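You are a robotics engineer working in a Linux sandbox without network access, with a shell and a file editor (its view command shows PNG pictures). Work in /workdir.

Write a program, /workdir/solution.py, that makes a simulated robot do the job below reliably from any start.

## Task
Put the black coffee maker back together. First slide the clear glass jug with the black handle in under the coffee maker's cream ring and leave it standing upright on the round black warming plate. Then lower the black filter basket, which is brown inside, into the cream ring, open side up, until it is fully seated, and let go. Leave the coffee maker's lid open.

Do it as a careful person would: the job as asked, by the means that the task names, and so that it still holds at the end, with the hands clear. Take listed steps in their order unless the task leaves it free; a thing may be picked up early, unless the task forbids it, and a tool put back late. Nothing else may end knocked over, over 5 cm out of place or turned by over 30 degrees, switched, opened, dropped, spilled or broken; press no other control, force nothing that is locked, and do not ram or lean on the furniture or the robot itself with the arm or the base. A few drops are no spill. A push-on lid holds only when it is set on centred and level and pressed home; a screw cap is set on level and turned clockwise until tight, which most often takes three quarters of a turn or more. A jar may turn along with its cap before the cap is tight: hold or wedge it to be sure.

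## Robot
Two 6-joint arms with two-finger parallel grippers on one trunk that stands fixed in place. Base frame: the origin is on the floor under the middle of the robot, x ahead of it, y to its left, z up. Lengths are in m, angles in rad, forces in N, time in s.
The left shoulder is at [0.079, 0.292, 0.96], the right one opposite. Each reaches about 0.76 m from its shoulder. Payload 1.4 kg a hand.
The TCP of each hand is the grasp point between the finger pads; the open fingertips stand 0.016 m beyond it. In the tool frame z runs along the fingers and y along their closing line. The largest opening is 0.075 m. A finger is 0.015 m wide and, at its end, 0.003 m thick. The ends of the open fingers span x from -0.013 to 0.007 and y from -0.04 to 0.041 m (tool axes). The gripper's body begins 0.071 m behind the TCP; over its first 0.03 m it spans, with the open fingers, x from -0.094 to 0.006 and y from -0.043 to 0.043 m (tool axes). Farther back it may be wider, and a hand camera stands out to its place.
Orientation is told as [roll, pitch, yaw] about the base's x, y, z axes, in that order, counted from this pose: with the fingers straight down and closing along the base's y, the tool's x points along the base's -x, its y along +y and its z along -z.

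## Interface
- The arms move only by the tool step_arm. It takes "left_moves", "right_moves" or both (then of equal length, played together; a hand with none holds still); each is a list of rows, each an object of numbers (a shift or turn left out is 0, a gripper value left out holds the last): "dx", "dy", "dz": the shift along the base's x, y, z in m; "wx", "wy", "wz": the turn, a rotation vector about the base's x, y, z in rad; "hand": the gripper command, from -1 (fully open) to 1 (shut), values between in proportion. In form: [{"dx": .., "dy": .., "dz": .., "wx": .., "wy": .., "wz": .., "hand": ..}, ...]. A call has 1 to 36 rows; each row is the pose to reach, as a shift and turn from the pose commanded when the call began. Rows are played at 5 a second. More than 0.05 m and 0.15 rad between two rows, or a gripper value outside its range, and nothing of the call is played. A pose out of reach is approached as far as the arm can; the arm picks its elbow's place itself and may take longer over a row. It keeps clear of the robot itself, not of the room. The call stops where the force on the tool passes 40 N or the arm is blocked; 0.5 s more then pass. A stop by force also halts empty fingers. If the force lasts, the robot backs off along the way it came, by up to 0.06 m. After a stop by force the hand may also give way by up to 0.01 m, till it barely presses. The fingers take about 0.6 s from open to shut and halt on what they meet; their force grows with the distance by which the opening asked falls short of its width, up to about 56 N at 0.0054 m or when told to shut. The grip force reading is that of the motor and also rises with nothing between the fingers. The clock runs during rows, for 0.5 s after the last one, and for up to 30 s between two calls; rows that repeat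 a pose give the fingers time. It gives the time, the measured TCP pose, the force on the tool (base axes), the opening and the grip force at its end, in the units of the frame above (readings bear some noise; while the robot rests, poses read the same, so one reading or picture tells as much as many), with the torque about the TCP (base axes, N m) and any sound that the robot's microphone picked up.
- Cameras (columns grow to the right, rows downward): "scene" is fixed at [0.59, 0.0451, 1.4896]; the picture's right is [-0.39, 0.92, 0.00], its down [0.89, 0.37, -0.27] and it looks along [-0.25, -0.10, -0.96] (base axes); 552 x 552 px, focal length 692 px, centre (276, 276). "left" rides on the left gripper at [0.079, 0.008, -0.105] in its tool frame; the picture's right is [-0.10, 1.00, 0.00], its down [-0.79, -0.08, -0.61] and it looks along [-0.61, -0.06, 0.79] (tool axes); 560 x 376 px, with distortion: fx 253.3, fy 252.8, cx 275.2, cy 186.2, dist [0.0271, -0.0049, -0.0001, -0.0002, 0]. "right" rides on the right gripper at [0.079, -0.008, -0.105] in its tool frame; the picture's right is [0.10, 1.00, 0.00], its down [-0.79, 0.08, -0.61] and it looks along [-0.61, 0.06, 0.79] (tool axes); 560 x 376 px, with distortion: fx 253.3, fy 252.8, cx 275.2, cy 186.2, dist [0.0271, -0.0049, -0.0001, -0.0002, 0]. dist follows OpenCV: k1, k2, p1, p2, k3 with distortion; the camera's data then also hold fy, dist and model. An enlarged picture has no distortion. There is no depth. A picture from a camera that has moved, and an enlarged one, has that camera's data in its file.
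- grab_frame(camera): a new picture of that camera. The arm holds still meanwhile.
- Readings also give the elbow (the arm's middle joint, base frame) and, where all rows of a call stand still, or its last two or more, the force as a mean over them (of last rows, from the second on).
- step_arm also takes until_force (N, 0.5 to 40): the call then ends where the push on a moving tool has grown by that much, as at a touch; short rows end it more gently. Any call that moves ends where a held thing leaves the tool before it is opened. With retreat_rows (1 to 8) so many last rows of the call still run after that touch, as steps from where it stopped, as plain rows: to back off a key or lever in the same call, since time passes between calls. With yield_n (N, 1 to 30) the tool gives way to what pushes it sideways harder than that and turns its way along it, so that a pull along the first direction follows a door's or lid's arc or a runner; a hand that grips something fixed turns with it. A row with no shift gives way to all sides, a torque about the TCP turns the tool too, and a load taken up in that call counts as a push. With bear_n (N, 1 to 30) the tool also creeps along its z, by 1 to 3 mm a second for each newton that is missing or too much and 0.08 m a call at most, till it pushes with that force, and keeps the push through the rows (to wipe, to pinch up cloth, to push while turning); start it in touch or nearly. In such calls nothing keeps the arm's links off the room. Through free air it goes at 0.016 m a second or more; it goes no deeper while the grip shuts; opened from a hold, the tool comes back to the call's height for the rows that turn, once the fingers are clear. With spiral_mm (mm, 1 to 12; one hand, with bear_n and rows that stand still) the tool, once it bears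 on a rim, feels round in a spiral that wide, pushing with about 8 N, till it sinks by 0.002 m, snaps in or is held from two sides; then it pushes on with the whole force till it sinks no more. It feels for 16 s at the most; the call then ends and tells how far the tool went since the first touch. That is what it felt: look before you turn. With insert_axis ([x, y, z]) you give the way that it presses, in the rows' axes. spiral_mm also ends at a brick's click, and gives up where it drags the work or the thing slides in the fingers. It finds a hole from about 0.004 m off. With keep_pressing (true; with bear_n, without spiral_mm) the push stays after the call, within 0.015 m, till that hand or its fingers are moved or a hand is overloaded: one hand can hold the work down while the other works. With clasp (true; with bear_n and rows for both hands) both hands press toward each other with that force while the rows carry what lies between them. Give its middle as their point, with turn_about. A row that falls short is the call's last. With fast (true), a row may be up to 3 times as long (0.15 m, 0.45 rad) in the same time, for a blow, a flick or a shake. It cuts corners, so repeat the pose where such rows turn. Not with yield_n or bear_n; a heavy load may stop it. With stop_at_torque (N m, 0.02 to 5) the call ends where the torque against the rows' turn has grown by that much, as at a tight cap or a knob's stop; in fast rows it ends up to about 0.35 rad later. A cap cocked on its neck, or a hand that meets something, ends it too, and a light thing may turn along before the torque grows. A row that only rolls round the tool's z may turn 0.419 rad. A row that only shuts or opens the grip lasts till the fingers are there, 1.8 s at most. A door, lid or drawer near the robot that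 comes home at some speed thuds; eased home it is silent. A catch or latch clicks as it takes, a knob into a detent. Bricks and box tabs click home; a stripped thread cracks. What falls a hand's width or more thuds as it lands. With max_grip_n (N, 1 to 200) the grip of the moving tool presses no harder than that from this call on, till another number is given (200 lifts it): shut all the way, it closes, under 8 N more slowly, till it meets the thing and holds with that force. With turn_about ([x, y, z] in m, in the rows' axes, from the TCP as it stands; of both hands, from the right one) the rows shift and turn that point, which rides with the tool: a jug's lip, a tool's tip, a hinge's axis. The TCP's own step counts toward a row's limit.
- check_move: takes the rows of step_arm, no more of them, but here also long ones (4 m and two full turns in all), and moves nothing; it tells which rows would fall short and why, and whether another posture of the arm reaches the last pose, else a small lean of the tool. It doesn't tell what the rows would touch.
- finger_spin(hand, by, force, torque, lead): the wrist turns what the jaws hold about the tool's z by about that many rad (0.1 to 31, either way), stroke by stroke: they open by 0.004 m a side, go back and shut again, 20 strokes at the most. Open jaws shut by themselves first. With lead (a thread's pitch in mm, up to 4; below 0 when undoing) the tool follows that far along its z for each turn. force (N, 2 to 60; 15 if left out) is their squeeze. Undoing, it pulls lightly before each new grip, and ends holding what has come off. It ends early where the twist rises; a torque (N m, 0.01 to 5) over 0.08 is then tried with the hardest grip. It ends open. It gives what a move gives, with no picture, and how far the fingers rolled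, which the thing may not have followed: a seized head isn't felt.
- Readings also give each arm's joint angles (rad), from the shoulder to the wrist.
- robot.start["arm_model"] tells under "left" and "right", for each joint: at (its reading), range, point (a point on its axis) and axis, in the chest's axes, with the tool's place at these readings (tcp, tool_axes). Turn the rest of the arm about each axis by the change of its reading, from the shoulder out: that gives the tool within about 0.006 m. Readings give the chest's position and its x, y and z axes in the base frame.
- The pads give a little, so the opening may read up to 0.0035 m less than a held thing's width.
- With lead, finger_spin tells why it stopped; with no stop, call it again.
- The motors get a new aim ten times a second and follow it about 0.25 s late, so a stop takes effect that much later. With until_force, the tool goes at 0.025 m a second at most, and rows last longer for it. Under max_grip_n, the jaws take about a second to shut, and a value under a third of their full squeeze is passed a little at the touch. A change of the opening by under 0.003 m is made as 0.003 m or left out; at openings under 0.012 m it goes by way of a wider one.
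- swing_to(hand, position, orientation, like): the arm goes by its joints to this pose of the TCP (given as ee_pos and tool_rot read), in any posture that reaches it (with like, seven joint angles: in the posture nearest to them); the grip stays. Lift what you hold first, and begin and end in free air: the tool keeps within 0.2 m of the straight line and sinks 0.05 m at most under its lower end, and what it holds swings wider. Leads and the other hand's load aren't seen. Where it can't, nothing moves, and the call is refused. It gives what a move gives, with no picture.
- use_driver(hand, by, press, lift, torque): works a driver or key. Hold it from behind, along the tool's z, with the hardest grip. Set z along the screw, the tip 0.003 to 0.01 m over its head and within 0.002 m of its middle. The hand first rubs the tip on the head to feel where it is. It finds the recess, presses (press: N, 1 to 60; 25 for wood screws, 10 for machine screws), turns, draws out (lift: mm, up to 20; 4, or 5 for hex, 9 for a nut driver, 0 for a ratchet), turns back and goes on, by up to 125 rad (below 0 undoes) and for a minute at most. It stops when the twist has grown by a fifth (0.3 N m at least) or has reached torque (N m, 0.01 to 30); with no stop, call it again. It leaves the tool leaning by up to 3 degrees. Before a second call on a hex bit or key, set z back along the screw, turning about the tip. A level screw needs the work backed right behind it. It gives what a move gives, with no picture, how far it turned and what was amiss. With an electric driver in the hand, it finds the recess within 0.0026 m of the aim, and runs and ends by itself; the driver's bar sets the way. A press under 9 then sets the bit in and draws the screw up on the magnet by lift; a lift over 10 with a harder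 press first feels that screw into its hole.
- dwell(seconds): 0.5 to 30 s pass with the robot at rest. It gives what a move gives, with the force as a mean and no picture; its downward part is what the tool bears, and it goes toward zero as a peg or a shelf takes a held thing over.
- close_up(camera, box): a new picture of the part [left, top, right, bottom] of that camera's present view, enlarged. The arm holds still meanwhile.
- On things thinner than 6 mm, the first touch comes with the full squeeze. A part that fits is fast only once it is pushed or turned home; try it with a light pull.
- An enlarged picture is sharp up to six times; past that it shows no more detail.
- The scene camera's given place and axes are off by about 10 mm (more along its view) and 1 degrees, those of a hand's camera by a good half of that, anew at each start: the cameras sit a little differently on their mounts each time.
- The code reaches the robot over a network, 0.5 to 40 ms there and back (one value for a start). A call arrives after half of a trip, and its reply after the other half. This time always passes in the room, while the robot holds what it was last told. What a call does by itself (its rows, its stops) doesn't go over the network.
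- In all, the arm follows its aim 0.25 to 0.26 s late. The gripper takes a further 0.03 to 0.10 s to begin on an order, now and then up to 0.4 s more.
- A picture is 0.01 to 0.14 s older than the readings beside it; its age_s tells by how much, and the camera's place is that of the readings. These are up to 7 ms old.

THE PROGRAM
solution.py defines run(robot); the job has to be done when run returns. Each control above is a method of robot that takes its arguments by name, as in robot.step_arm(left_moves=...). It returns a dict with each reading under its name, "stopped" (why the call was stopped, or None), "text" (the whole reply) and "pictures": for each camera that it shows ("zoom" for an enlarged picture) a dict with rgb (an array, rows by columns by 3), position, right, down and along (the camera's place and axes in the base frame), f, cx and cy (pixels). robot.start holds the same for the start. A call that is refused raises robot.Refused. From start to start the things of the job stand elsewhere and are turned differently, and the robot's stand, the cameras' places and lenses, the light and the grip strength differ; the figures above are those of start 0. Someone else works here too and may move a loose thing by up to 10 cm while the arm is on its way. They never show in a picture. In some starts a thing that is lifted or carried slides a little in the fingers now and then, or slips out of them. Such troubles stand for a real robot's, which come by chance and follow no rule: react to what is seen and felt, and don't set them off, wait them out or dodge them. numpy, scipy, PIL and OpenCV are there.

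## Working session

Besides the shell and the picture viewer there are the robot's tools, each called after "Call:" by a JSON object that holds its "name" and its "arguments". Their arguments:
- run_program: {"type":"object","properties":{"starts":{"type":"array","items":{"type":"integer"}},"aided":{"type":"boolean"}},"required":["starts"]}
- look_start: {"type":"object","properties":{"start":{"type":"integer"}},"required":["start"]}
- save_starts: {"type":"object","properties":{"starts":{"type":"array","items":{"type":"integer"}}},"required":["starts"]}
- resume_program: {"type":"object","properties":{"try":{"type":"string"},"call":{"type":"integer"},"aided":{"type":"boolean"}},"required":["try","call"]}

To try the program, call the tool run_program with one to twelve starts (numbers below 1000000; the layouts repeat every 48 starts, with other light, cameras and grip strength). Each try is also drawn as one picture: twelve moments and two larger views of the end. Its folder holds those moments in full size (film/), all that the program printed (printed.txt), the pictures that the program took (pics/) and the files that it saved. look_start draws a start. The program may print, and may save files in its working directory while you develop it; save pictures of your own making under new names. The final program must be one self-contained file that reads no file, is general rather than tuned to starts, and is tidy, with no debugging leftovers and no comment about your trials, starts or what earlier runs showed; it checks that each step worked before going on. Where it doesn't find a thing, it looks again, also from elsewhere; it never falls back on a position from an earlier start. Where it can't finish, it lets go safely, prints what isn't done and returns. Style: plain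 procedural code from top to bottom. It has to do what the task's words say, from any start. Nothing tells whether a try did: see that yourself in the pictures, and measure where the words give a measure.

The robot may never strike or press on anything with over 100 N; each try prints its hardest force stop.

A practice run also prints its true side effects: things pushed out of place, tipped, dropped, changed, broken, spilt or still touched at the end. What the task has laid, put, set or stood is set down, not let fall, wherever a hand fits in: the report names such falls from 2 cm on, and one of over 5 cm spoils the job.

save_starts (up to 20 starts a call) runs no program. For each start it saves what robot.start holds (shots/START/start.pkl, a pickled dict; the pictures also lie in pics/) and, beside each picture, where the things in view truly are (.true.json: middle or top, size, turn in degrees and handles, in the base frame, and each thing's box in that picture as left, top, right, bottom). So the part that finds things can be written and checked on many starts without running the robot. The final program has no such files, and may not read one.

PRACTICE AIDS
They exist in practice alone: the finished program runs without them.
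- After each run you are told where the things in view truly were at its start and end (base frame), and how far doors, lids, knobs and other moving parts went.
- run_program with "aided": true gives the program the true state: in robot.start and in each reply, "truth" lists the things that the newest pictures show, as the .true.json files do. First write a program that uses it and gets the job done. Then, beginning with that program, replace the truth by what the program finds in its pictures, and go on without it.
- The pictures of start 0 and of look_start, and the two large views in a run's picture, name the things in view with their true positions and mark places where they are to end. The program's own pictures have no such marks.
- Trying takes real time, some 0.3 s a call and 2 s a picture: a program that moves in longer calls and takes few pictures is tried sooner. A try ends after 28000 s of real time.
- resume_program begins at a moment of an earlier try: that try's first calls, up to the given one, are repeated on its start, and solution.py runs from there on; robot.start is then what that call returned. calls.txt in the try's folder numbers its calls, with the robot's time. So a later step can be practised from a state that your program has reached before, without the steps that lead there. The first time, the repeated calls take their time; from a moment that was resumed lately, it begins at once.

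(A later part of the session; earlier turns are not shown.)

View /workdir/view/a.png

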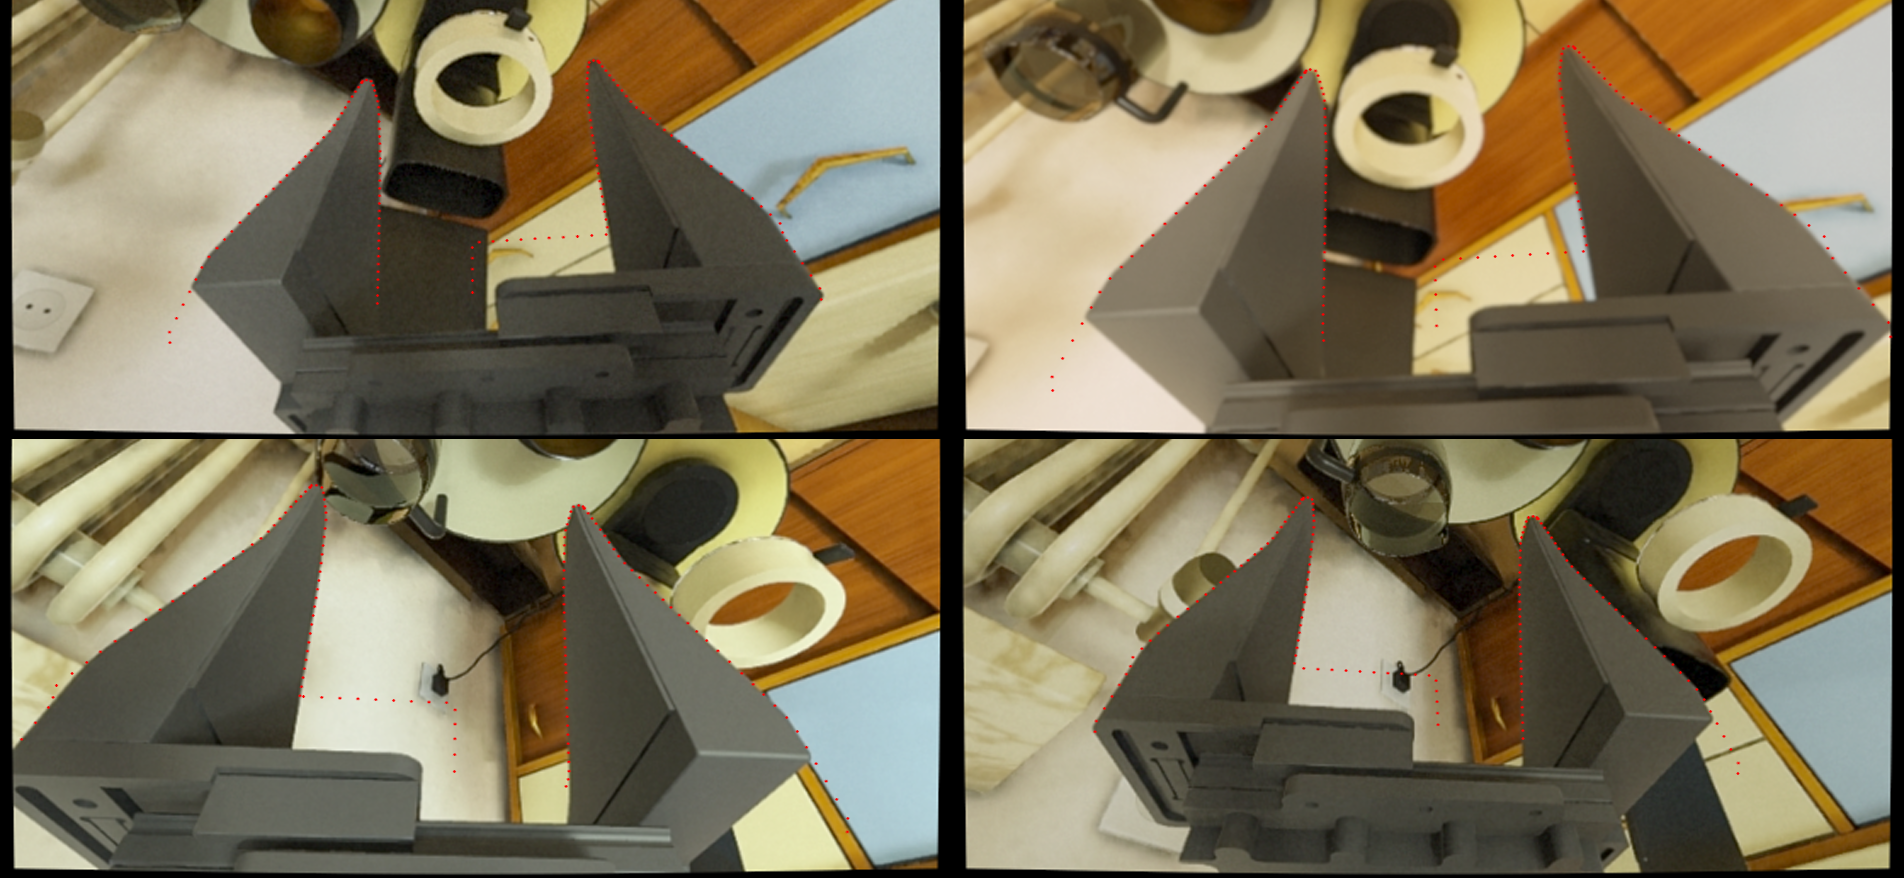

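```bash
cd /workdir; ls; ls dev runs; wc -l dev/*.py; cat dev/kin.py dev/mot.py
```

```text
dev
pics
runs
shots
solution.py
start0
view
dev:
ba.py
ba2.py
cams0.pkl
common.py
dims1.pkl
dims2.pkl
dims3.pkl
err.py
fing.pkl
fing.py
fit1.py
geo.py
kin.py
mot.py
rect.py
shapes.py

runs:
002_start1
004_start2
004_start5
004_start9
005_start0
006_start5
007_start0
   53 dev/ba.py
   26 dev/ba2.py
   16 dev/common.py
   26 dev/err.py
   59 dev/fing.py
   59 dev/fit1.py
   88 dev/geo.py
   38 dev/kin.py
   33 dev/mot.py
   21 dev/rect.py
   26 dev/shapes.py
  445 total
import numpy as np
from scipy.spatial.transform import Rotation as Rot
R0=np.diag([-1.,1.,-1.])
def rv(v):
    v=np.asarray(v,float);a=np.linalg.norm(v)
    if a<1e-12:return np.eye(3)
    k=v/a;K=np.array([[0,-k[2],k[1]],[k[2],0,-k[0]],[-k[1],k[0],0]])
    return np.eye(3)+np.sin(a)*K+(1-np.cos(a))*K@K
def rpy(r): return Rot.from_euler('xyz',r).as_matrix()@R0
J=[0,1,3,4,5,6]
class Arm:
    def __init__(s,st,h):
        m=st['arm_model'][h];c=np.array(st['chest position'])
        s.at=np.array(m['at'])[J];s.rng=np.array(m['range'])[J];s.pt=np.array(m['point'])[J]+c
        s.ax=np.array(m['axis'])[J];s.ax/=np.linalg.norm(s.ax,axis=1)[:,None]
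        s.tcp=np.array(m['tcp'])+c;s.R=np.array(m['tool_axes']).T
    def fk(s,q):
        R=np.eye(3);t=np.zeros(3);P=[];A=[]
        for i in range(6):
            P.append(R@s.pt[i]+t);A.append(R@s.ax[i])
            Ri=rv(s.ax[i]*(q[i]-s.at[i]))
            t=t+R@(s.pt[i]-Ri@s.pt[i]);R=R@Ri
        return R@s.tcp+t,R@s.R,np.array(P),np.array(A)
def log(R): return Rot.from_matrix(R).as_rotvec()
def ik(a,p,R,q0=None,n=60):
    q=np.array(a.at if q0 is None else q0,float)
    for i in range(n):
        pp,RR,P,A=a.fk(q)
        e=np.r_[p-pp,0.2*log(R@RR.T)]
        if np.linalg.norm(e)<1e-4:break
        Jm=np.r_[np.cross(A,pp-P).T,0.2*A.T]
        dq=Jm.T@np.linalg.solve(Jm@Jm.T+1e-4*np.eye(6),e)
        dq*=min(1,0.4/np.abs(dq).max())
        q=np.clip(q+dq,a.rng[:,0],a.rng[:,1]);q[2]=max(q[2],0.3)
    return q,np.linalg.norm(e)
def aim(az,pitch,roll=0):
    "fingers pointing to azimuth az, pitch below horizontal"
    return rv([0,0,az])@rv([0,pitch-np.pi/2,0])@R0@rv([0,0,roll])
import numpy as np, pickle
from scipy.spatial.transform import Rotation as Rot
R0=np.diag([-1.,1.,-1.])
def rv(v): return Rot.from_rotvec(np.array(v,float)).as_matrix()
def log(R): return Rot.from_matrix(R).as_rotvec()
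def rpy(r): return Rot.from_euler('xyz',r).as_matrix()@R0
def aim(az,pitch,roll=0):
    az,pitch,roll=np.radians([az,pitch,roll])
    return rv([0,0,az])@rv([0,pitch-np.pi/2,0])@R0@rv([0,0,roll])
S={};LOG=[]
def pose(h): return np.array(S['r'][h+'_ee_pos']),rpy(S['r'][h+'_tool_rot'])
def keep(r):
    S['r']={**S.get('r',{}),**r};return r
def move(robot,h,p,R,grip=None,step=0.04,rstep=0.12,hold=1,**kw):
    p0,Ra=pose(h);d=np.array(p)-p0;w=log(R@Ra.T)
    n=int(max(1,np.ceil(np.linalg.norm(d)/step),np.ceil(np.linalg.norm(w)/rstep)))
    rows=[]
    for k in list(range(1,n+1))+[n]*hold:
        row=dict(zip(('dx','dy','dz','wx','wy','wz'),map(float,np.r_[d,w]*k/n)))
        if grip is not None: row['hand']=grip
        rows.append(row)
    r=keep(robot.step_arm(**{h+'_moves':rows},**kw))
    p1,R1=pose(h)
    print(h,'move err',np.round(p1-p,4),np.round(np.degrees(log(R1@R.T)),1),'F',r[h+'_wrist_force'],'T',r[h+'_torque'],'w',r[h+'_grip_width'],r[h+'_grip_force'],r['stopped'],list(r.get('pictures',{})))
    return r
def grip(robot,h,g,**kw):
    r=keep(robot.step_arm(**{h+'_moves':[{'hand':g}]*3},**kw));print(h,'grip',r[h+'_grip_width'],r[h+'_grip_force'],r[h+'_wrist_force'],r['stopped']);return r
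def shot(robot,c,box=None,tag=''):
    r=robot.close_up(camera=c,box=box) if box else robot.grab_frame(camera=c)
    p=list(r['pictures'].values())[0]
    LOG.append(dict(cam=c,pic=p,read={k:v for k,v in S['r'].items() if k not in('pictures','text')},truth=r.get('truth'),tag=tag,zoom=box))
    return r
def dump(): pickle.dump(LOG,open('log.pkl','wb'))
```

```bash
cd /workdir; cat dev/geo.py dev/shapes.py dev/common.py
```

```text
import numpy as np, cv2
from scipy.spatial.transform import Rotation
DARK,BROWN,GLASS,ROOM,TOP,CREAM=0.,.25,.35,.7,.75,1.
def turn(v): return cv2.Rodrigues(np.asarray(v,float))[0]
def rotvec(R): return Rotation.from_matrix(R).as_rotvec()
def frame(p=(0,0,0),R=np.eye(3)):
    T=np.eye(4);T[:3,:3]=R;T[:3,3]=p;return T
def inv(T): return frame(-T[:3,:3].T@T[:3,3],T[:3,:3].T)
def put(T,P): return P@T[:3,:3].T+T[:3,3]
def unit(v): return v/(np.linalg.norm(v,axis=-1,keepdims=True)+1e-12)
def nudge(T,x): return T@frame(x[:3],turn(x[3:]))
def loft(rings,shades,step=.006):
    rings=np.asarray(rings,float);nxt=np.roll(rings,-1,1)
    quad=np.stack([rings[:-1],nxt[:-1],nxt[1:],rings[1:]],2)
    normal=unit(np.cross(quad[:,:,2]-quad[:,:,0],quad[:,:,3]-quad[:,:,1]))
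    shade=np.broadcast_to(np.reshape(shades,(-1,1)),normal.shape[:2])
    face=np.concatenate([normal,shade[...,None]],2)
    E=np.concatenate([np.concatenate([rings[1:-1],nxt[1:-1],face[:-1],face[1:]],2).reshape(-1,14),
        np.concatenate([rings[:-1],rings[1:],face,np.roll(face,1,1)],2).reshape(-1,14)])
    L=np.linalg.norm(E[:,3:6]-E[:,:3],axis=1)
    n=np.ceil(np.round(L,4)/(step+1e-5)).astype(int)
    E=np.repeat(E,n,0);u=np.concatenate([(np.arange(k)+.5)/k for k in n if k])
    return dict(quad=quad.reshape(-1,4,3),normal=normal.reshape(-1,3),shade=shade.ravel(),
        point=E[:,:3]+u[:,None]*(E[:,3:6]-E[:,:3]),tangent=unit(E[:,3:6]-E[:,:3]),face1=E[:,6:10],face2=E[:,10:])
def lathe(profile,n=48,at=(0,0,0)):
    a=np.arange(n)*2*np.pi/n;k=1+(np.pi/n)**2/4
    return loft([np.c_[r*k*np.cos(a),r*k*np.sin(a),np.full(n,z)]+at for r,z,_ in profile],[s for _,_,s in profile[:-1]])
def capped(rings,shade=DARK,step=.006):
    rings=np.array(rings,float)
    return loft([rings[0]*0+rings[0].mean(0),*rings,rings[-1]*0+rings[-1].mean(0)],shade,step)
def oblong(x0,x1,y0,y1,z,r=0.):
    if not r: return np.array([[x1,y1,z],[x0,y1,z],[x0,y0,z],[x1,y0,z]])
    C=oblong(x0+r,x1-r,y0+r,y1-r,z);a=(np.arange(4)[:,None]+np.linspace(0,1,4))*np.pi/2
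    return (C[:,None]+r*np.stack([np.cos(a),np.sin(a),0*a],2)).reshape(-1,3)
def block(x0,x1,y0,y1,z0,z1,r=0.,T=np.eye(4)):
    return capped([put(T,oblong(x0,x1,y0,y1,z,r)) for z in (z0,z1)])
def rod(path,r):
    P=np.array([[x,0,z] for x,z in path]);t=unit(np.gradient(P,axis=0));a=np.arange(16)*np.pi/8
    y=np.array([0,1.,0])
    return capped([p+r*(np.outer(np.cos(a),y)+np.outer(np.sin(a),np.cross(d,y))) for p,d in zip(P,t)])
def join(*parts): return {k:np.concatenate([p[k] for p in parts]) for k in parts[0]}
def cast(faces,rays):
    Q,N,S=faces;rays=rays.astype('f');inside=np.ones((len(rays),len(Q)),bool)
    for i in range(4): inside&=rays@np.cross(Q[:,i],Q[:,(i+1)%4]).T.astype('f')<=1e-9
    r,c=np.nonzero(inside)
    d=(N[c]*Q[c,0]).sum(1)/((N[c]*rays[r]).sum(1)-1e-12);ok=d>0;r,c,d=r[ok],c[ok],d[ok]
    o=np.argsort(-d);depth=np.full(len(rays),9.);shade=np.full(len(rays),ROOM)
    depth[r[o]]=d[o];shade[r[o]]=S[c[o]]
    return depth,shade
def facing(placed):
    out=[]
    for m,T in placed:
        Q=put(T,m['quad']);N=m['normal']@T[:3,:3].T;k=((N*Q[:,0]).sum(1)<0)&(Q[:,:,2].max(1)>0.01)
        out.append((Q[k],N[k],m['shade'][k]))
    return [np.concatenate(x) for x in zip(*out)]
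def pixels(v,X): return X[...,:2]/X[...,2:]*v['f']+v['c']
def outline(v,m,T,faces,index=False):
    eye=inv(T)[:3,3];to=eye-m['point']
    a=(m['face1'][:,:3]*to).sum(1)>0;b=(m['face2'][:,:3]*to).sum(1)>0
    sharp=(m['face1'][:,3]==CREAM)&((m['face1'][:,:3]*m['face2'][:,:3]).sum(1)<.5)
    k=(a!=b)|(a&b&((m['face1'][:,3]!=m['face2'][:,3])|sharp))
    I=np.nonzero(k)[0];P=m['point'][k];X=put(T,P);n=unit(np.cross(X,m['tangent'][k]@T[:3,:3].T)[:,:2]);uv=pixels(v,X)
    h,w=v['rgb'].shape[:2];k=(X[:,2]>.02)&(uv>6).all(1)&(uv<[w-7,h-7]).all(1)
    I,P,X,n,uv=I[k],P[k],X[k],n[k],uv[k]
    gap=np.c_[n,0*n[:,0]]*(0.0004/X[:,2:]);ray=X/X[:,2:]
    d0,s0=cast(faces,ray-gap);d1,s1=cast(faces,ray+gap)
    d0,d1=d0-X[:,2],d1-X[:,2]
    k=(np.minimum(d0,d1)>-.008)&(np.minimum(d0,d1)<.008)&((s0!=s1)|(s0==CREAM)|((s0==GLASS)&(abs(d0-d1)>.01)))
    lo,hi=np.minimum(s0,s1),np.maximum(s0,s1)
    signed=(lo<GLASS)&(hi>GLASS)
    return (I if index else P)[k],(n*np.where(s1>s0,1,-1)[:,None])[k],signed[k]
def match(v,uv,n,signed,reach):
    s=np.arange(-reach-1,reach+1.1,.5)
    g=(uv[:,None]+s[None,:,None]*n[:,None]).astype('f')
    I=cv2.remap(v['log'],g[...,0],g[...,1],cv2.INTER_LINEAR,borderMode=cv2.BORDER_REPLICATE)
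    d=I[:,2:]-I[:,:-2];s=s[1:-1]
    r=np.where(signed[:,None],d.mean(2),np.sqrt((d**2).mean(2)))
    m=r[:,1:-1];peak=(m>=r[:,2:])&(m>r[:,:-2])&(m>0.012)
    sc=peak*np.sqrt(np.clip(m,0,.2))*np.exp(-(s[1:-1]/reach)**2)
    j=sc.argmax(1);i=np.arange(len(j));l,c,h=r[i,j],r[i,j+1],r[i,j+2]
    off=s[j+1]+.5*np.clip(.5*(l-h)/np.minimum(l-2*c+h,-1e-9),-.5,.5)
    return off,np.where(sc[i,j]>0,np.clip(c/.06,0,1),0)
def view(p):
    rgb=p['rgb'];f=np.array([p['f'],p.get('fy',p['f'])]);c=np.array([p['cx'],p['cy']])-.5
    if 'dist' in p:
        rgb=cv2.undistort(rgb,np.array([[f[0],0,c[0]],[0,f[1],c[1]],[0,0,1]]),np.array(p['dist'],float))
    U,_,Vt=np.linalg.svd(np.array([p['right'],p['down'],p['along']]).T)
    return dict(rgb=rgb,f=f,c=c,told=frame(p['position'],U@Vt),log=np.log(cv2.GaussianBlur(rgb.astype('f'),(0,0),.7)+60))
from geo import *
D=dict(tl=.098,lidx=.006,lidt=.012,lidl=.225,lid0=.004,ro=.073,ri=.056,rt=.207,rb=.156,pr=.055,br=.072,bz=-.002,cx0=-.152,cx1=-.075,cy=.058,cr=.02,cz=.254,lx1=-.068,ly=.06,lz=.06,
 sw=.009,st=.0045,sl=.025,lidw=.06,
 tr=.157,ti=.150,tt=.010,lr=.152,li=.146,lt=.010,
 fr=.066,f0=.052,f1=.058,kr=.052,ki=.050,kf=.021,kc=.051,tw=.009,t0=.079,t1=.087,
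 jr=.06,jt=.049,jz=.085,b0=.090,b1=.106,br0=.0595,br1=.057,hr=.0065,hx=.1015,hz=.098,hb=.025,hc=.015,hs=0.)
def build(D):
    g=type('g',(),D)
    machine=join(lathe([(g.ri,g.rb,CREAM),(g.ro,g.rb,CREAM),(g.ro,g.rt,CREAM),(g.ri,g.rt,CREAM),(g.ri,g.rb,CREAM)]),
      lathe([(0,-.029,DARK),(g.br,-.029,DARK),(g.br,g.bz,DARK),(0,g.bz,DARK)]),
      block(g.cx0,0,-g.ly,g.ly,-.029,-.003,.012),block(g.cx0,g.lx1,-g.ly,g.ly,-.003,g.lz,.012),
      block(g.cx0,g.cx1,-g.cy,g.cy,g.lz,g.cz,g.cr),
      capped([put(frame((-.152,0,.261),turn((0,-np.radians(10),0))),np.array([[x,y,z] for y,z in [(g.lidw,g.lid0),*zip(g.lidw*np.cos(np.linspace(0,np.pi,13)),g.lidl-g.lidw+g.lidw*np.sin(np.linspace(0,np.pi,13))),(-g.lidw,g.lid0)]])) for x in (g.lidx-g.lidt,g.lidx)]),
      block(0,g.sl,-g.sw,g.sw,-g.st,g.st,0,frame((.074,0,.185),turn((0,-np.radians(25),0)))))
    table=lathe([(0,-g.tt,DARK),(g.tr-.003,-g.tt,DARK),(g.tr,-g.tt+.003,DARK),(g.tr,-.003,DARK),(g.tr-.003,0,DARK),(g.ti,0,TOP),(0,0,TOP)],72)
    low=lathe([(0,-g.lt,DARK),(g.lr-.003,-g.lt,DARK),(g.lr,-g.lt+.003,DARK),(g.lr,-.003,DARK),(g.lr-.003,0,DARK),(g.li,0,TOP),(0,0,TOP)],72)
    basket=join(lathe([(0,0,DARK),(g.kf,0,DARK),(g.kc,g.f0,DARK),(g.fr,g.f0,DARK),(g.fr,g.f1,DARK),(g.kr,g.f1,DARK),(g.kr,.092,DARK),(g.ki,.092,BROWN),(g.ki,.055,BROWN),(.018,.004,BROWN),(0,.004,BROWN)]),
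      block(.051,g.tl,-g.tw,g.tw,g.t0,g.t1))
    a=np.linspace(0,np.pi/2,5)
    path=[(.056,g.hz-g.hs),(.07,g.hz-g.hs/2),*zip(g.hx-g.hc+g.hc*np.sin(a),g.hz-g.hc+g.hc*np.cos(a)),(g.hx,g.hz-g.hc-.01),(g.hx,g.hb)]
    jug=join(lathe([(0,0,GLASS),(.05,0,GLASS),(g.jr-.002,.005,GLASS),(g.jr,.014,GLASS),(g.jr,g.jz,GLASS),(g.br0,g.b0,DARK),(g.br1,g.b1,GLASS),(g.jt,.135,GLASS),(g.jt-.002,.135,GLASS),(.056,.085,GLASS),(.056,.005,GLASS),(0,.005,GLASS)]),rod(path,g.hr))
    return dict(machine=machine,table=table,low=low,basket=basket,jug=jug)
def finger(side,w):
    S=[(-.066,-.094,.0215),(-.047,-.094,.0215),(-.035,-.06,.017),(-.01,-.03,.007),(.016,-.006,.003)]
    return capped([oblong(x,.0065,*sorted((side*w/2,side*(w/2+t))),z) for z,x,t in S])
def hand(w): return join(finger(1,w),finger(-1,w),block(-.094,.006,-.045,.045,-.1,-.06))
import json,pickle,numpy as np,cv2,glob
def truth(s):
    d={}
    for c in ('scene','left','right'):
        for t in json.load(open(f'/workdir/shots/{s}/pics/000_{c}.true.json'))['things']:
            d[t['name']]=t
    return d
def start(s): return pickle.load(open(f'/workdir/shots/{s}/start.pkl','rb'))
def sheet(ims,cols,path,scale=1):
    h=max(i.shape[0] for i in ims);w=max(i.shape[1] for i in ims)
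    rows=(len(ims)+cols-1)//cols
    o=np.zeros((rows*h,cols*w,3),np.uint8)
    for k,i in enumerate(ims):
        o[k//cols*h:k//cols*h+i.shape[0],k%cols*w:k%cols*w+i.shape[1]]=i
    if scale!=1:o=cv2.resize(o,None,fx=scale,fy=scale,interpolation=cv2.INTER_AREA if scale<1 else cv2.INTER_CUBIC)
    cv2.imwrite(path,o[...,::-1])
```

```bash
cd /workdir; cat dev/fit1.py dev/fing.py; sed -n '/^def run/,$p' solution.py
```

```text
from common import *
from shapes import *
import sys
from kin import rpy
rz=lambda d:turn((0,0,np.radians(d)))
def world(t):
    P=np.array(t['warming plate']['top']);W=dict(machine=frame(P,rz(155)),table=frame(P+[-.103,-.267,.031]),low=frame(P+[.015,-.005,-.029]))
    for n,k,o in (('jug','coffee jug',.0235),('basket','filter basket',.016)):
        R=rz(t[k]['yaw']);W[n]=frame(np.r_[t[k]['centre'][:2],.48]-o*R[:,0],R)
    return W
def draw(v,M,W,C,scale=1,names=None,extra=[]):
    im=(255*(v['rgb']/255.)**.7).astype(np.uint8);im=cv2.resize(im,None,fx=scale,fy=scale,interpolation=cv2.INTER_CUBIC)
    F=facing([(M[n],inv(C)@W[n]) for n in W]+extra)
    for n in names or W:
        T=inv(C)@W[n];P,nn,sg=outline(v,M[n],T,F)
        for (x,y),s in zip((pixels(v,put(T,P))+.5)*scale-.5,sg): cv2.circle(im,(int(x*16),int(y*16)),12,(255,0,0) if s else (0,80,255),-1,cv2.LINE_AA,4)
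    return im
def jac(v,X,n):
    g=np.c_[n*v['f'],-(n*v['f']*X[:,:2]).sum(1)/X[:,2]]/X[:,2:]
    return np.c_[g,np.cross(X,g)]
def fitcam(v,M,W,C,extra=[],names=None,shift=30,sp=.01,sr=.05):
    names=names or list(W)
    def get(C):
        F=facing([(M[n],inv(C)@W[n]) for n in W]+extra);o=[]
        for n in names:
            P,nn,sg=outline(v,M[n],inv(C)@W[n],F);o.append((put(W[n],P),nn,sg))
        return [np.concatenate(x) for x in zip(*o)]
    C0=C;P,n,sg=get(C)
    L=cv2.GaussianBlur(v['log'].mean(2),(0,0),1.5);gy,gx=np.gradient(L);mg=np.hypot(gx,gy)+.02;gx/=mg;gy/=mg
    best=(-1,);h,w=L.shape
    for ro in np.radians([-4,-2,0,2,4]) if sr>.03 else [0]:
        C1=C@frame(R=turn((0,0,ro)));uv=pixels(v,put(inv(C1),P))
        S=np.mgrid[-shift:shift+1:2,-shift:shift+1:2].reshape(2,-1).T
        U=np.rint(uv[None]+S[:,None]).astype(int);x=U[...,0].clip(0,w-1);y=U[...,1].clip(0,h-1)
        r=gx[y,x]*n[:,0]+gy[y,x]*n[:,1];sc=np.where(sg,r,.5*abs(r)).mean(1);k=sc.argmax()
        if sc[k]>best[0]:best=(sc[k],C1@frame(R=turn((S[k,1]/v['f'][0],-S[k,0]/v['f'][0],0))))
    C=best[1]
    for reach in (10,8,6,4,3,3,2):
        P,n,sg=get(C)
        for it in range(2):
            X=put(inv(C),P);off,wt=match(v,pixels(v,X),n,sg,reach)
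            J=-jac(v,X,n);d=inv(C0)@C;x0=np.r_[d[:3,3],rotvec(d[:3,:3])];Pr=np.diag(1/np.array([sp]*3+[sr]*3)**2);dx=np.zeros(6)
            for k in range(4):
                ww=wt/(1+((off-J@dx)/(reach/3))**2)**2/2
                dx=np.linalg.solve(J.T@(J*ww[:,None])+Pr,J.T@(ww*off)-Pr@x0)
            C=nudge(C,dx)
    return C,(wt*(abs(off)<1)).mean()
def handextra(l,C):
    h=l['cam'];r=l['read'];Tt=frame(r[h+'_ee_pos'],rpy(r[h+'_tool_rot']))
    return [(hand(r[h+'_grip_width']),inv(view(l['pic'])['told'])@Tt)]
if __name__=='__main__':
    L=pickle.load(open('../runs/005_start0/log.pkl','rb'));M=build(D);W=world(truth(0));ims=[];out=[]
    for l in L:
        if l['zoom']:continue
        v=view(l['pic']);ex=handextra(l,None);C,q=fitcam(v,M,W,v['told'],ex)
        print(l['cam'],np.round(q,2),np.round((C[:3,3]-v['told'][:3,3])*1e3,1),np.round(np.degrees(rotvec(C[:3,:3]@v['told'][:3,:3].T)),1))
        ims.append(draw(v,M,W,C,1.7,extra=ex));out.append(C)
    pickle.dump(out,open('cams0.pkl','wb'))
    sheet([ims[i] for i in (2,4,13,15,18,20)],2,'../view/a.png')
from fit1 import *
Z=[-.058,-.047,-.035,-.022,-.010,.003,.0145,.016]
G={}
for i,(xb,yi,yo) in enumerate([(-.094,.002,.0215),(-.094,.002,.0205),(-.06,.0015,.016),(-.042,.001,.011),(-.03,.001,.007),(-.017,0,.005),(-.007,0,.003),(-.005,0,.0028)]):
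    G.update({f'b{i}':xb,f'i{i}':yi,f'o{i}':yo,f'f{i}':.0065 if i<7 else .005,f'z{i}':Z[i]})
G.update(bx=.009,by0=-.04,by1=.023,bz0=-.068,bz1=-.056,cx=.007,cy=.022,cz=-.085)
def gm(G,h,w=.075):
    k=1 if h=='left' else -1
    return join(*[capped([oblong(G[f'b{i}'],G[f'f{i}'],*sorted((s*(w/2+G[f'i{i}']),s*(w/2+G[f'o{i}']))),G[f'z{i}']) for i in range(8)],DARK,.003) for s in (1,-1)],capped([oblong(-.035,G['bx'],*sorted((k*(w/2+G['by0']),k*(w/2+G['by1']))),z) for z in (G['bz0'],G['bz1'])],DARK,.003),capped([oblong(-.035,x,*sorted((-k*(w/2+.002),-k*(w/2+y))),z) for x,y,z in ((G['cx'],G['cy'],-.072),(G['f0'],G['o0'],G['z0']))],DARK,.003))
blk=block(-.094,.004,-.06,.06,-.1,-.067)
def edges(v,m,T,index=False):
    P,n,sg=outline(v,m,T,facing([(m,T),(blk,T)]),index);return P,n,sg&False
def coarse(v,m,T):
    P,n,sg=edges(v,m,T);X=put(T,P)
    L=cv2.GaussianBlur(v['log'].mean(2),(0,0),1.5);gy,gx=np.gradient(L);mg=np.hypot(gx,gy)+.01;gx/=mg;gy/=mg
    S=np.mgrid[-16:16.1:.8,-16:16.1:.8,-20:20.1:2].reshape(3,-1).T/1e3
    U=np.rint(pixels(v,X[None]+S[:,None])).astype(int);x=U[...,0].clip(0,559);y=U[...,1].clip(0,375)
    sc=((gx[y,x]*n[:,0]+gy[y,x]*n[:,1])**2).mean(1);return frame(S[sc.argmax()])@T
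if __name__=='__main__':
  V=[]
  for h in ('left','right'):
    Ts=[]
    for s in range(36):
        st=start(s);v=view(st['pictures'][h]);Ts.append((v,inv(v['told'])@frame(st[h+'_ee_pos'],rpy(st[h+'_tool_rot']))))
    T0=frame(np.mean([T[:3,3] for _,T in Ts],0),Rotation.from_matrix([T[:3,:3] for _,T in Ts]).mean().as_matrix())
    print(h,inv(T0)[:3,3].round(4),rotvec(inv(T0)[:3,:3]).round(4))
    V+=[dict(v=v,h=h,T0=T0,T=coarse(v,gm(G,h),T0)) for v,_ in Ts]
  free=[k for k in G if k not in('z7','i7','i6','f6','cz')];G0=dict(G)
  for reach in (8,8,6,6,4,4,4,3,3,3,2,2,2):
    ms={};dMs={}
    for h in ('left','right'):
      m=ms[h]=gm(G,h);dM=dMs[h]={}
      for k in free:
        for eps in (1e-7,-1e-7):
            m2=gm({**G,k:G[k]+eps},h)
            if len(m2['point'])==len(m['point']):break
        dM[k]=(m2['point']-m['point'])/eps
    ng=len(free);N=ng+6*len(V);Js=[];offs=[];wts=[]
    for i,o in enumerate(V):
        v,T=o['v'],o['T'];m=ms[o['h']];dM=dMs[o['h']];I,nn,sg=edges(v,m,T,True);X=put(T,m['point'][I]);off,wt=match(v,pixels(v,X),nn,sg,reach);j=jac(v,X,nn)
        J=np.zeros((len(I),N));J[:,ng+6*i:ng+6*i+6]=j;g=j[:,:3]@T[:3,:3]
        for a,k in enumerate(free):J[:,a]=(g*dM[k][I]).sum(1)
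        Js.append(J);offs.append(off);wts.append(wt)
    J=np.concatenate(Js);off=np.concatenate(offs);wt=np.concatenate(wts)
    s=np.r_[[.003 if k[0] in 'bc' else .001 for k in free],([.004]*3+[.01]*3)*len(V)]
    E_=[o['T']@inv(o['T0']) for o in V];x0=np.r_[[G[k]-G0[k] for k in free],np.concatenate([np.r_[e[:3,3],rotvec(e[:3,:3])] for e in E_])]
    dx=np.zeros(N)
    for k in range(5):
        ww=wt/(1+((off-J@dx)/(reach/3))**2)**2/2
        dx=np.linalg.solve(J.T@(J*ww[:,None])+np.diag(1/s**2),J.T@(ww*off)-x0/s**2)
    for a,k in enumerate(free):G[k]+=dx[a]
    for i,o in enumerate(V):d=dx[ng+6*i:ng+6*i+6];o['T']=frame(d[:3],turn(d[3:]))@o['T']
    print(reach,round((wt*(abs(off)<.7)).sum()/wt.sum(),3),len(off)/72)
  for i in range(8):print([round(float(G[k+str(i)]),4) for k in 'zbfio'])
  x=np.array([np.r_[e[:3,3]*1e3,np.degrees(rotvec(e[:3,:3]))] for e in [inv(o['T0']@inv(o['T']))for o in V]])
  print(x[:36].mean(0).round(1),x[36:].mean(0).round(1),x.std(0).round(1),abs(x).max(0).round(1),-x[0].round(1),-x[36].round(1))
  pickle.dump(G,open('fing.pkl','wb'))
  print({k:round(float(G[k]),4) for k in list(G)[40:]})
  sheet([draw(o['v'],dict(h=gm(G,o['h'])),dict(h=o['T']),np.eye(4),1.7,extra=[(blk,o['T'])])[200:] for o in (V[0],V[7],V[39],V[42])],2,'../view/a.png')
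def run(robot):
    keep(robot.start)
    for h in DQ:S[h]=Arm(robot.start,h)
    Z=np.array([0,0,1.])
    c=np.array([0.4376,-0.1844,0.48])
    go(robot,'left',(0.33,0.06,0.72),aim(-55,60))
    # rim grasp, closing along y
    p=c+0.052*u(-90)+0.122*Z
    go(robot,'right',p+0.07*Z,aim(0,90),grip=-0.3)
    go(robot,'right',p,aim(0,90),n=2,step=.02)
    tell(robot,'left','coffee jug')
    grip(robot,'right',1);tell(robot,'left','coffee jug')
    go(robot,'right',p+0.025*Z,aim(0,90),step=.01);tell(robot,'left','coffee jug');shot(robot,'right')
    print(robot.dwell(seconds=4)['text']);tell(robot,'left','coffee jug')
    go(robot,'right',p-.005*Z,aim(0,90),step=.005,until_force=4);tell(robot,'left','coffee jug')
    grip(robot,'right',0);tell(robot,'left','coffee jug')
    go(robot,'right',p+0.07*Z,aim(0,90))
    r=shot(robot,'left');t=[t for t in r['truth'] if t['name']=='coffee jug'][0];y=t['yaw'];c=np.r_[t['centre'][:2],.48]-.0235*u(y)
    R=aim(y+180,27);p=c+.088*u(y)+.075*Z
    go(robot,'right',p+.05*u(y)+.13*Z,aim(y+180,65))
    go(robot,'right',p+.05*u(y)+.02*Z,aim(y+180,35));shot(robot,'right')
    go(robot,'right',p,R,n=2,step=.02);shot(robot,'right');tell(robot,'left','coffee jug')
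    grip(robot,'right',1);tell(robot,'left','coffee jug')
    go(robot,'right',p+0.03*Z,R,step=.01);tell(robot,'left','coffee jug');shot(robot,'right')
    print(robot.dwell(seconds=8)['text']);tell(robot,'left','coffee jug')
    go(robot,'right',p+0.05*Z+[.03,.02,0],R);tell(robot,'left','coffee jug')
    go(robot,'right',p+0.03*Z,R);tell(robot,'left','coffee jug')
    go(robot,'right',p-.01*Z,R,step=.005,until_force=4);tell(robot,'left','coffee jug')
    grip(robot,'right',0);tell(robot,'left','coffee jug')
    go(robot,'right',p+.05*u(y)+.02*Z,aim(y+180,35))
    go(robot,'right',p+.05*u(y)+.15*Z,aim(y+180,65))
    b=np.array([0.5,-0.035,.48])-.016*u(143)
    go(robot,'left',(0.33,0.2,0.76),aim(-50,70))
    p=b+.05*u(-70)+.085*Z
    go(robot,'right',p+.13*Z,aim(20,75))
    go(robot,'right',p+.05*Z,aim(20,75));shot(robot,'right')
    go(robot,'right',p,aim(20,75),n=2,step=.02);tell(robot,'left','filter basket')
    grip(robot,'right',1);tell(robot,'left','filter basket')
    go(robot,'right',p+.03*Z,aim(20,75),step=.01);tell(robot,'left','filter basket');shot(robot,'right')
    go(robot,'right',p-.01*Z,aim(20,75),step=.005,until_force=3);tell(robot,'left','filter basket')
    grip(robot,'right',0);tell(robot,'left','filter basket')
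    go(robot,'right',p+.1*Z,aim(20,75))
    dump()
```

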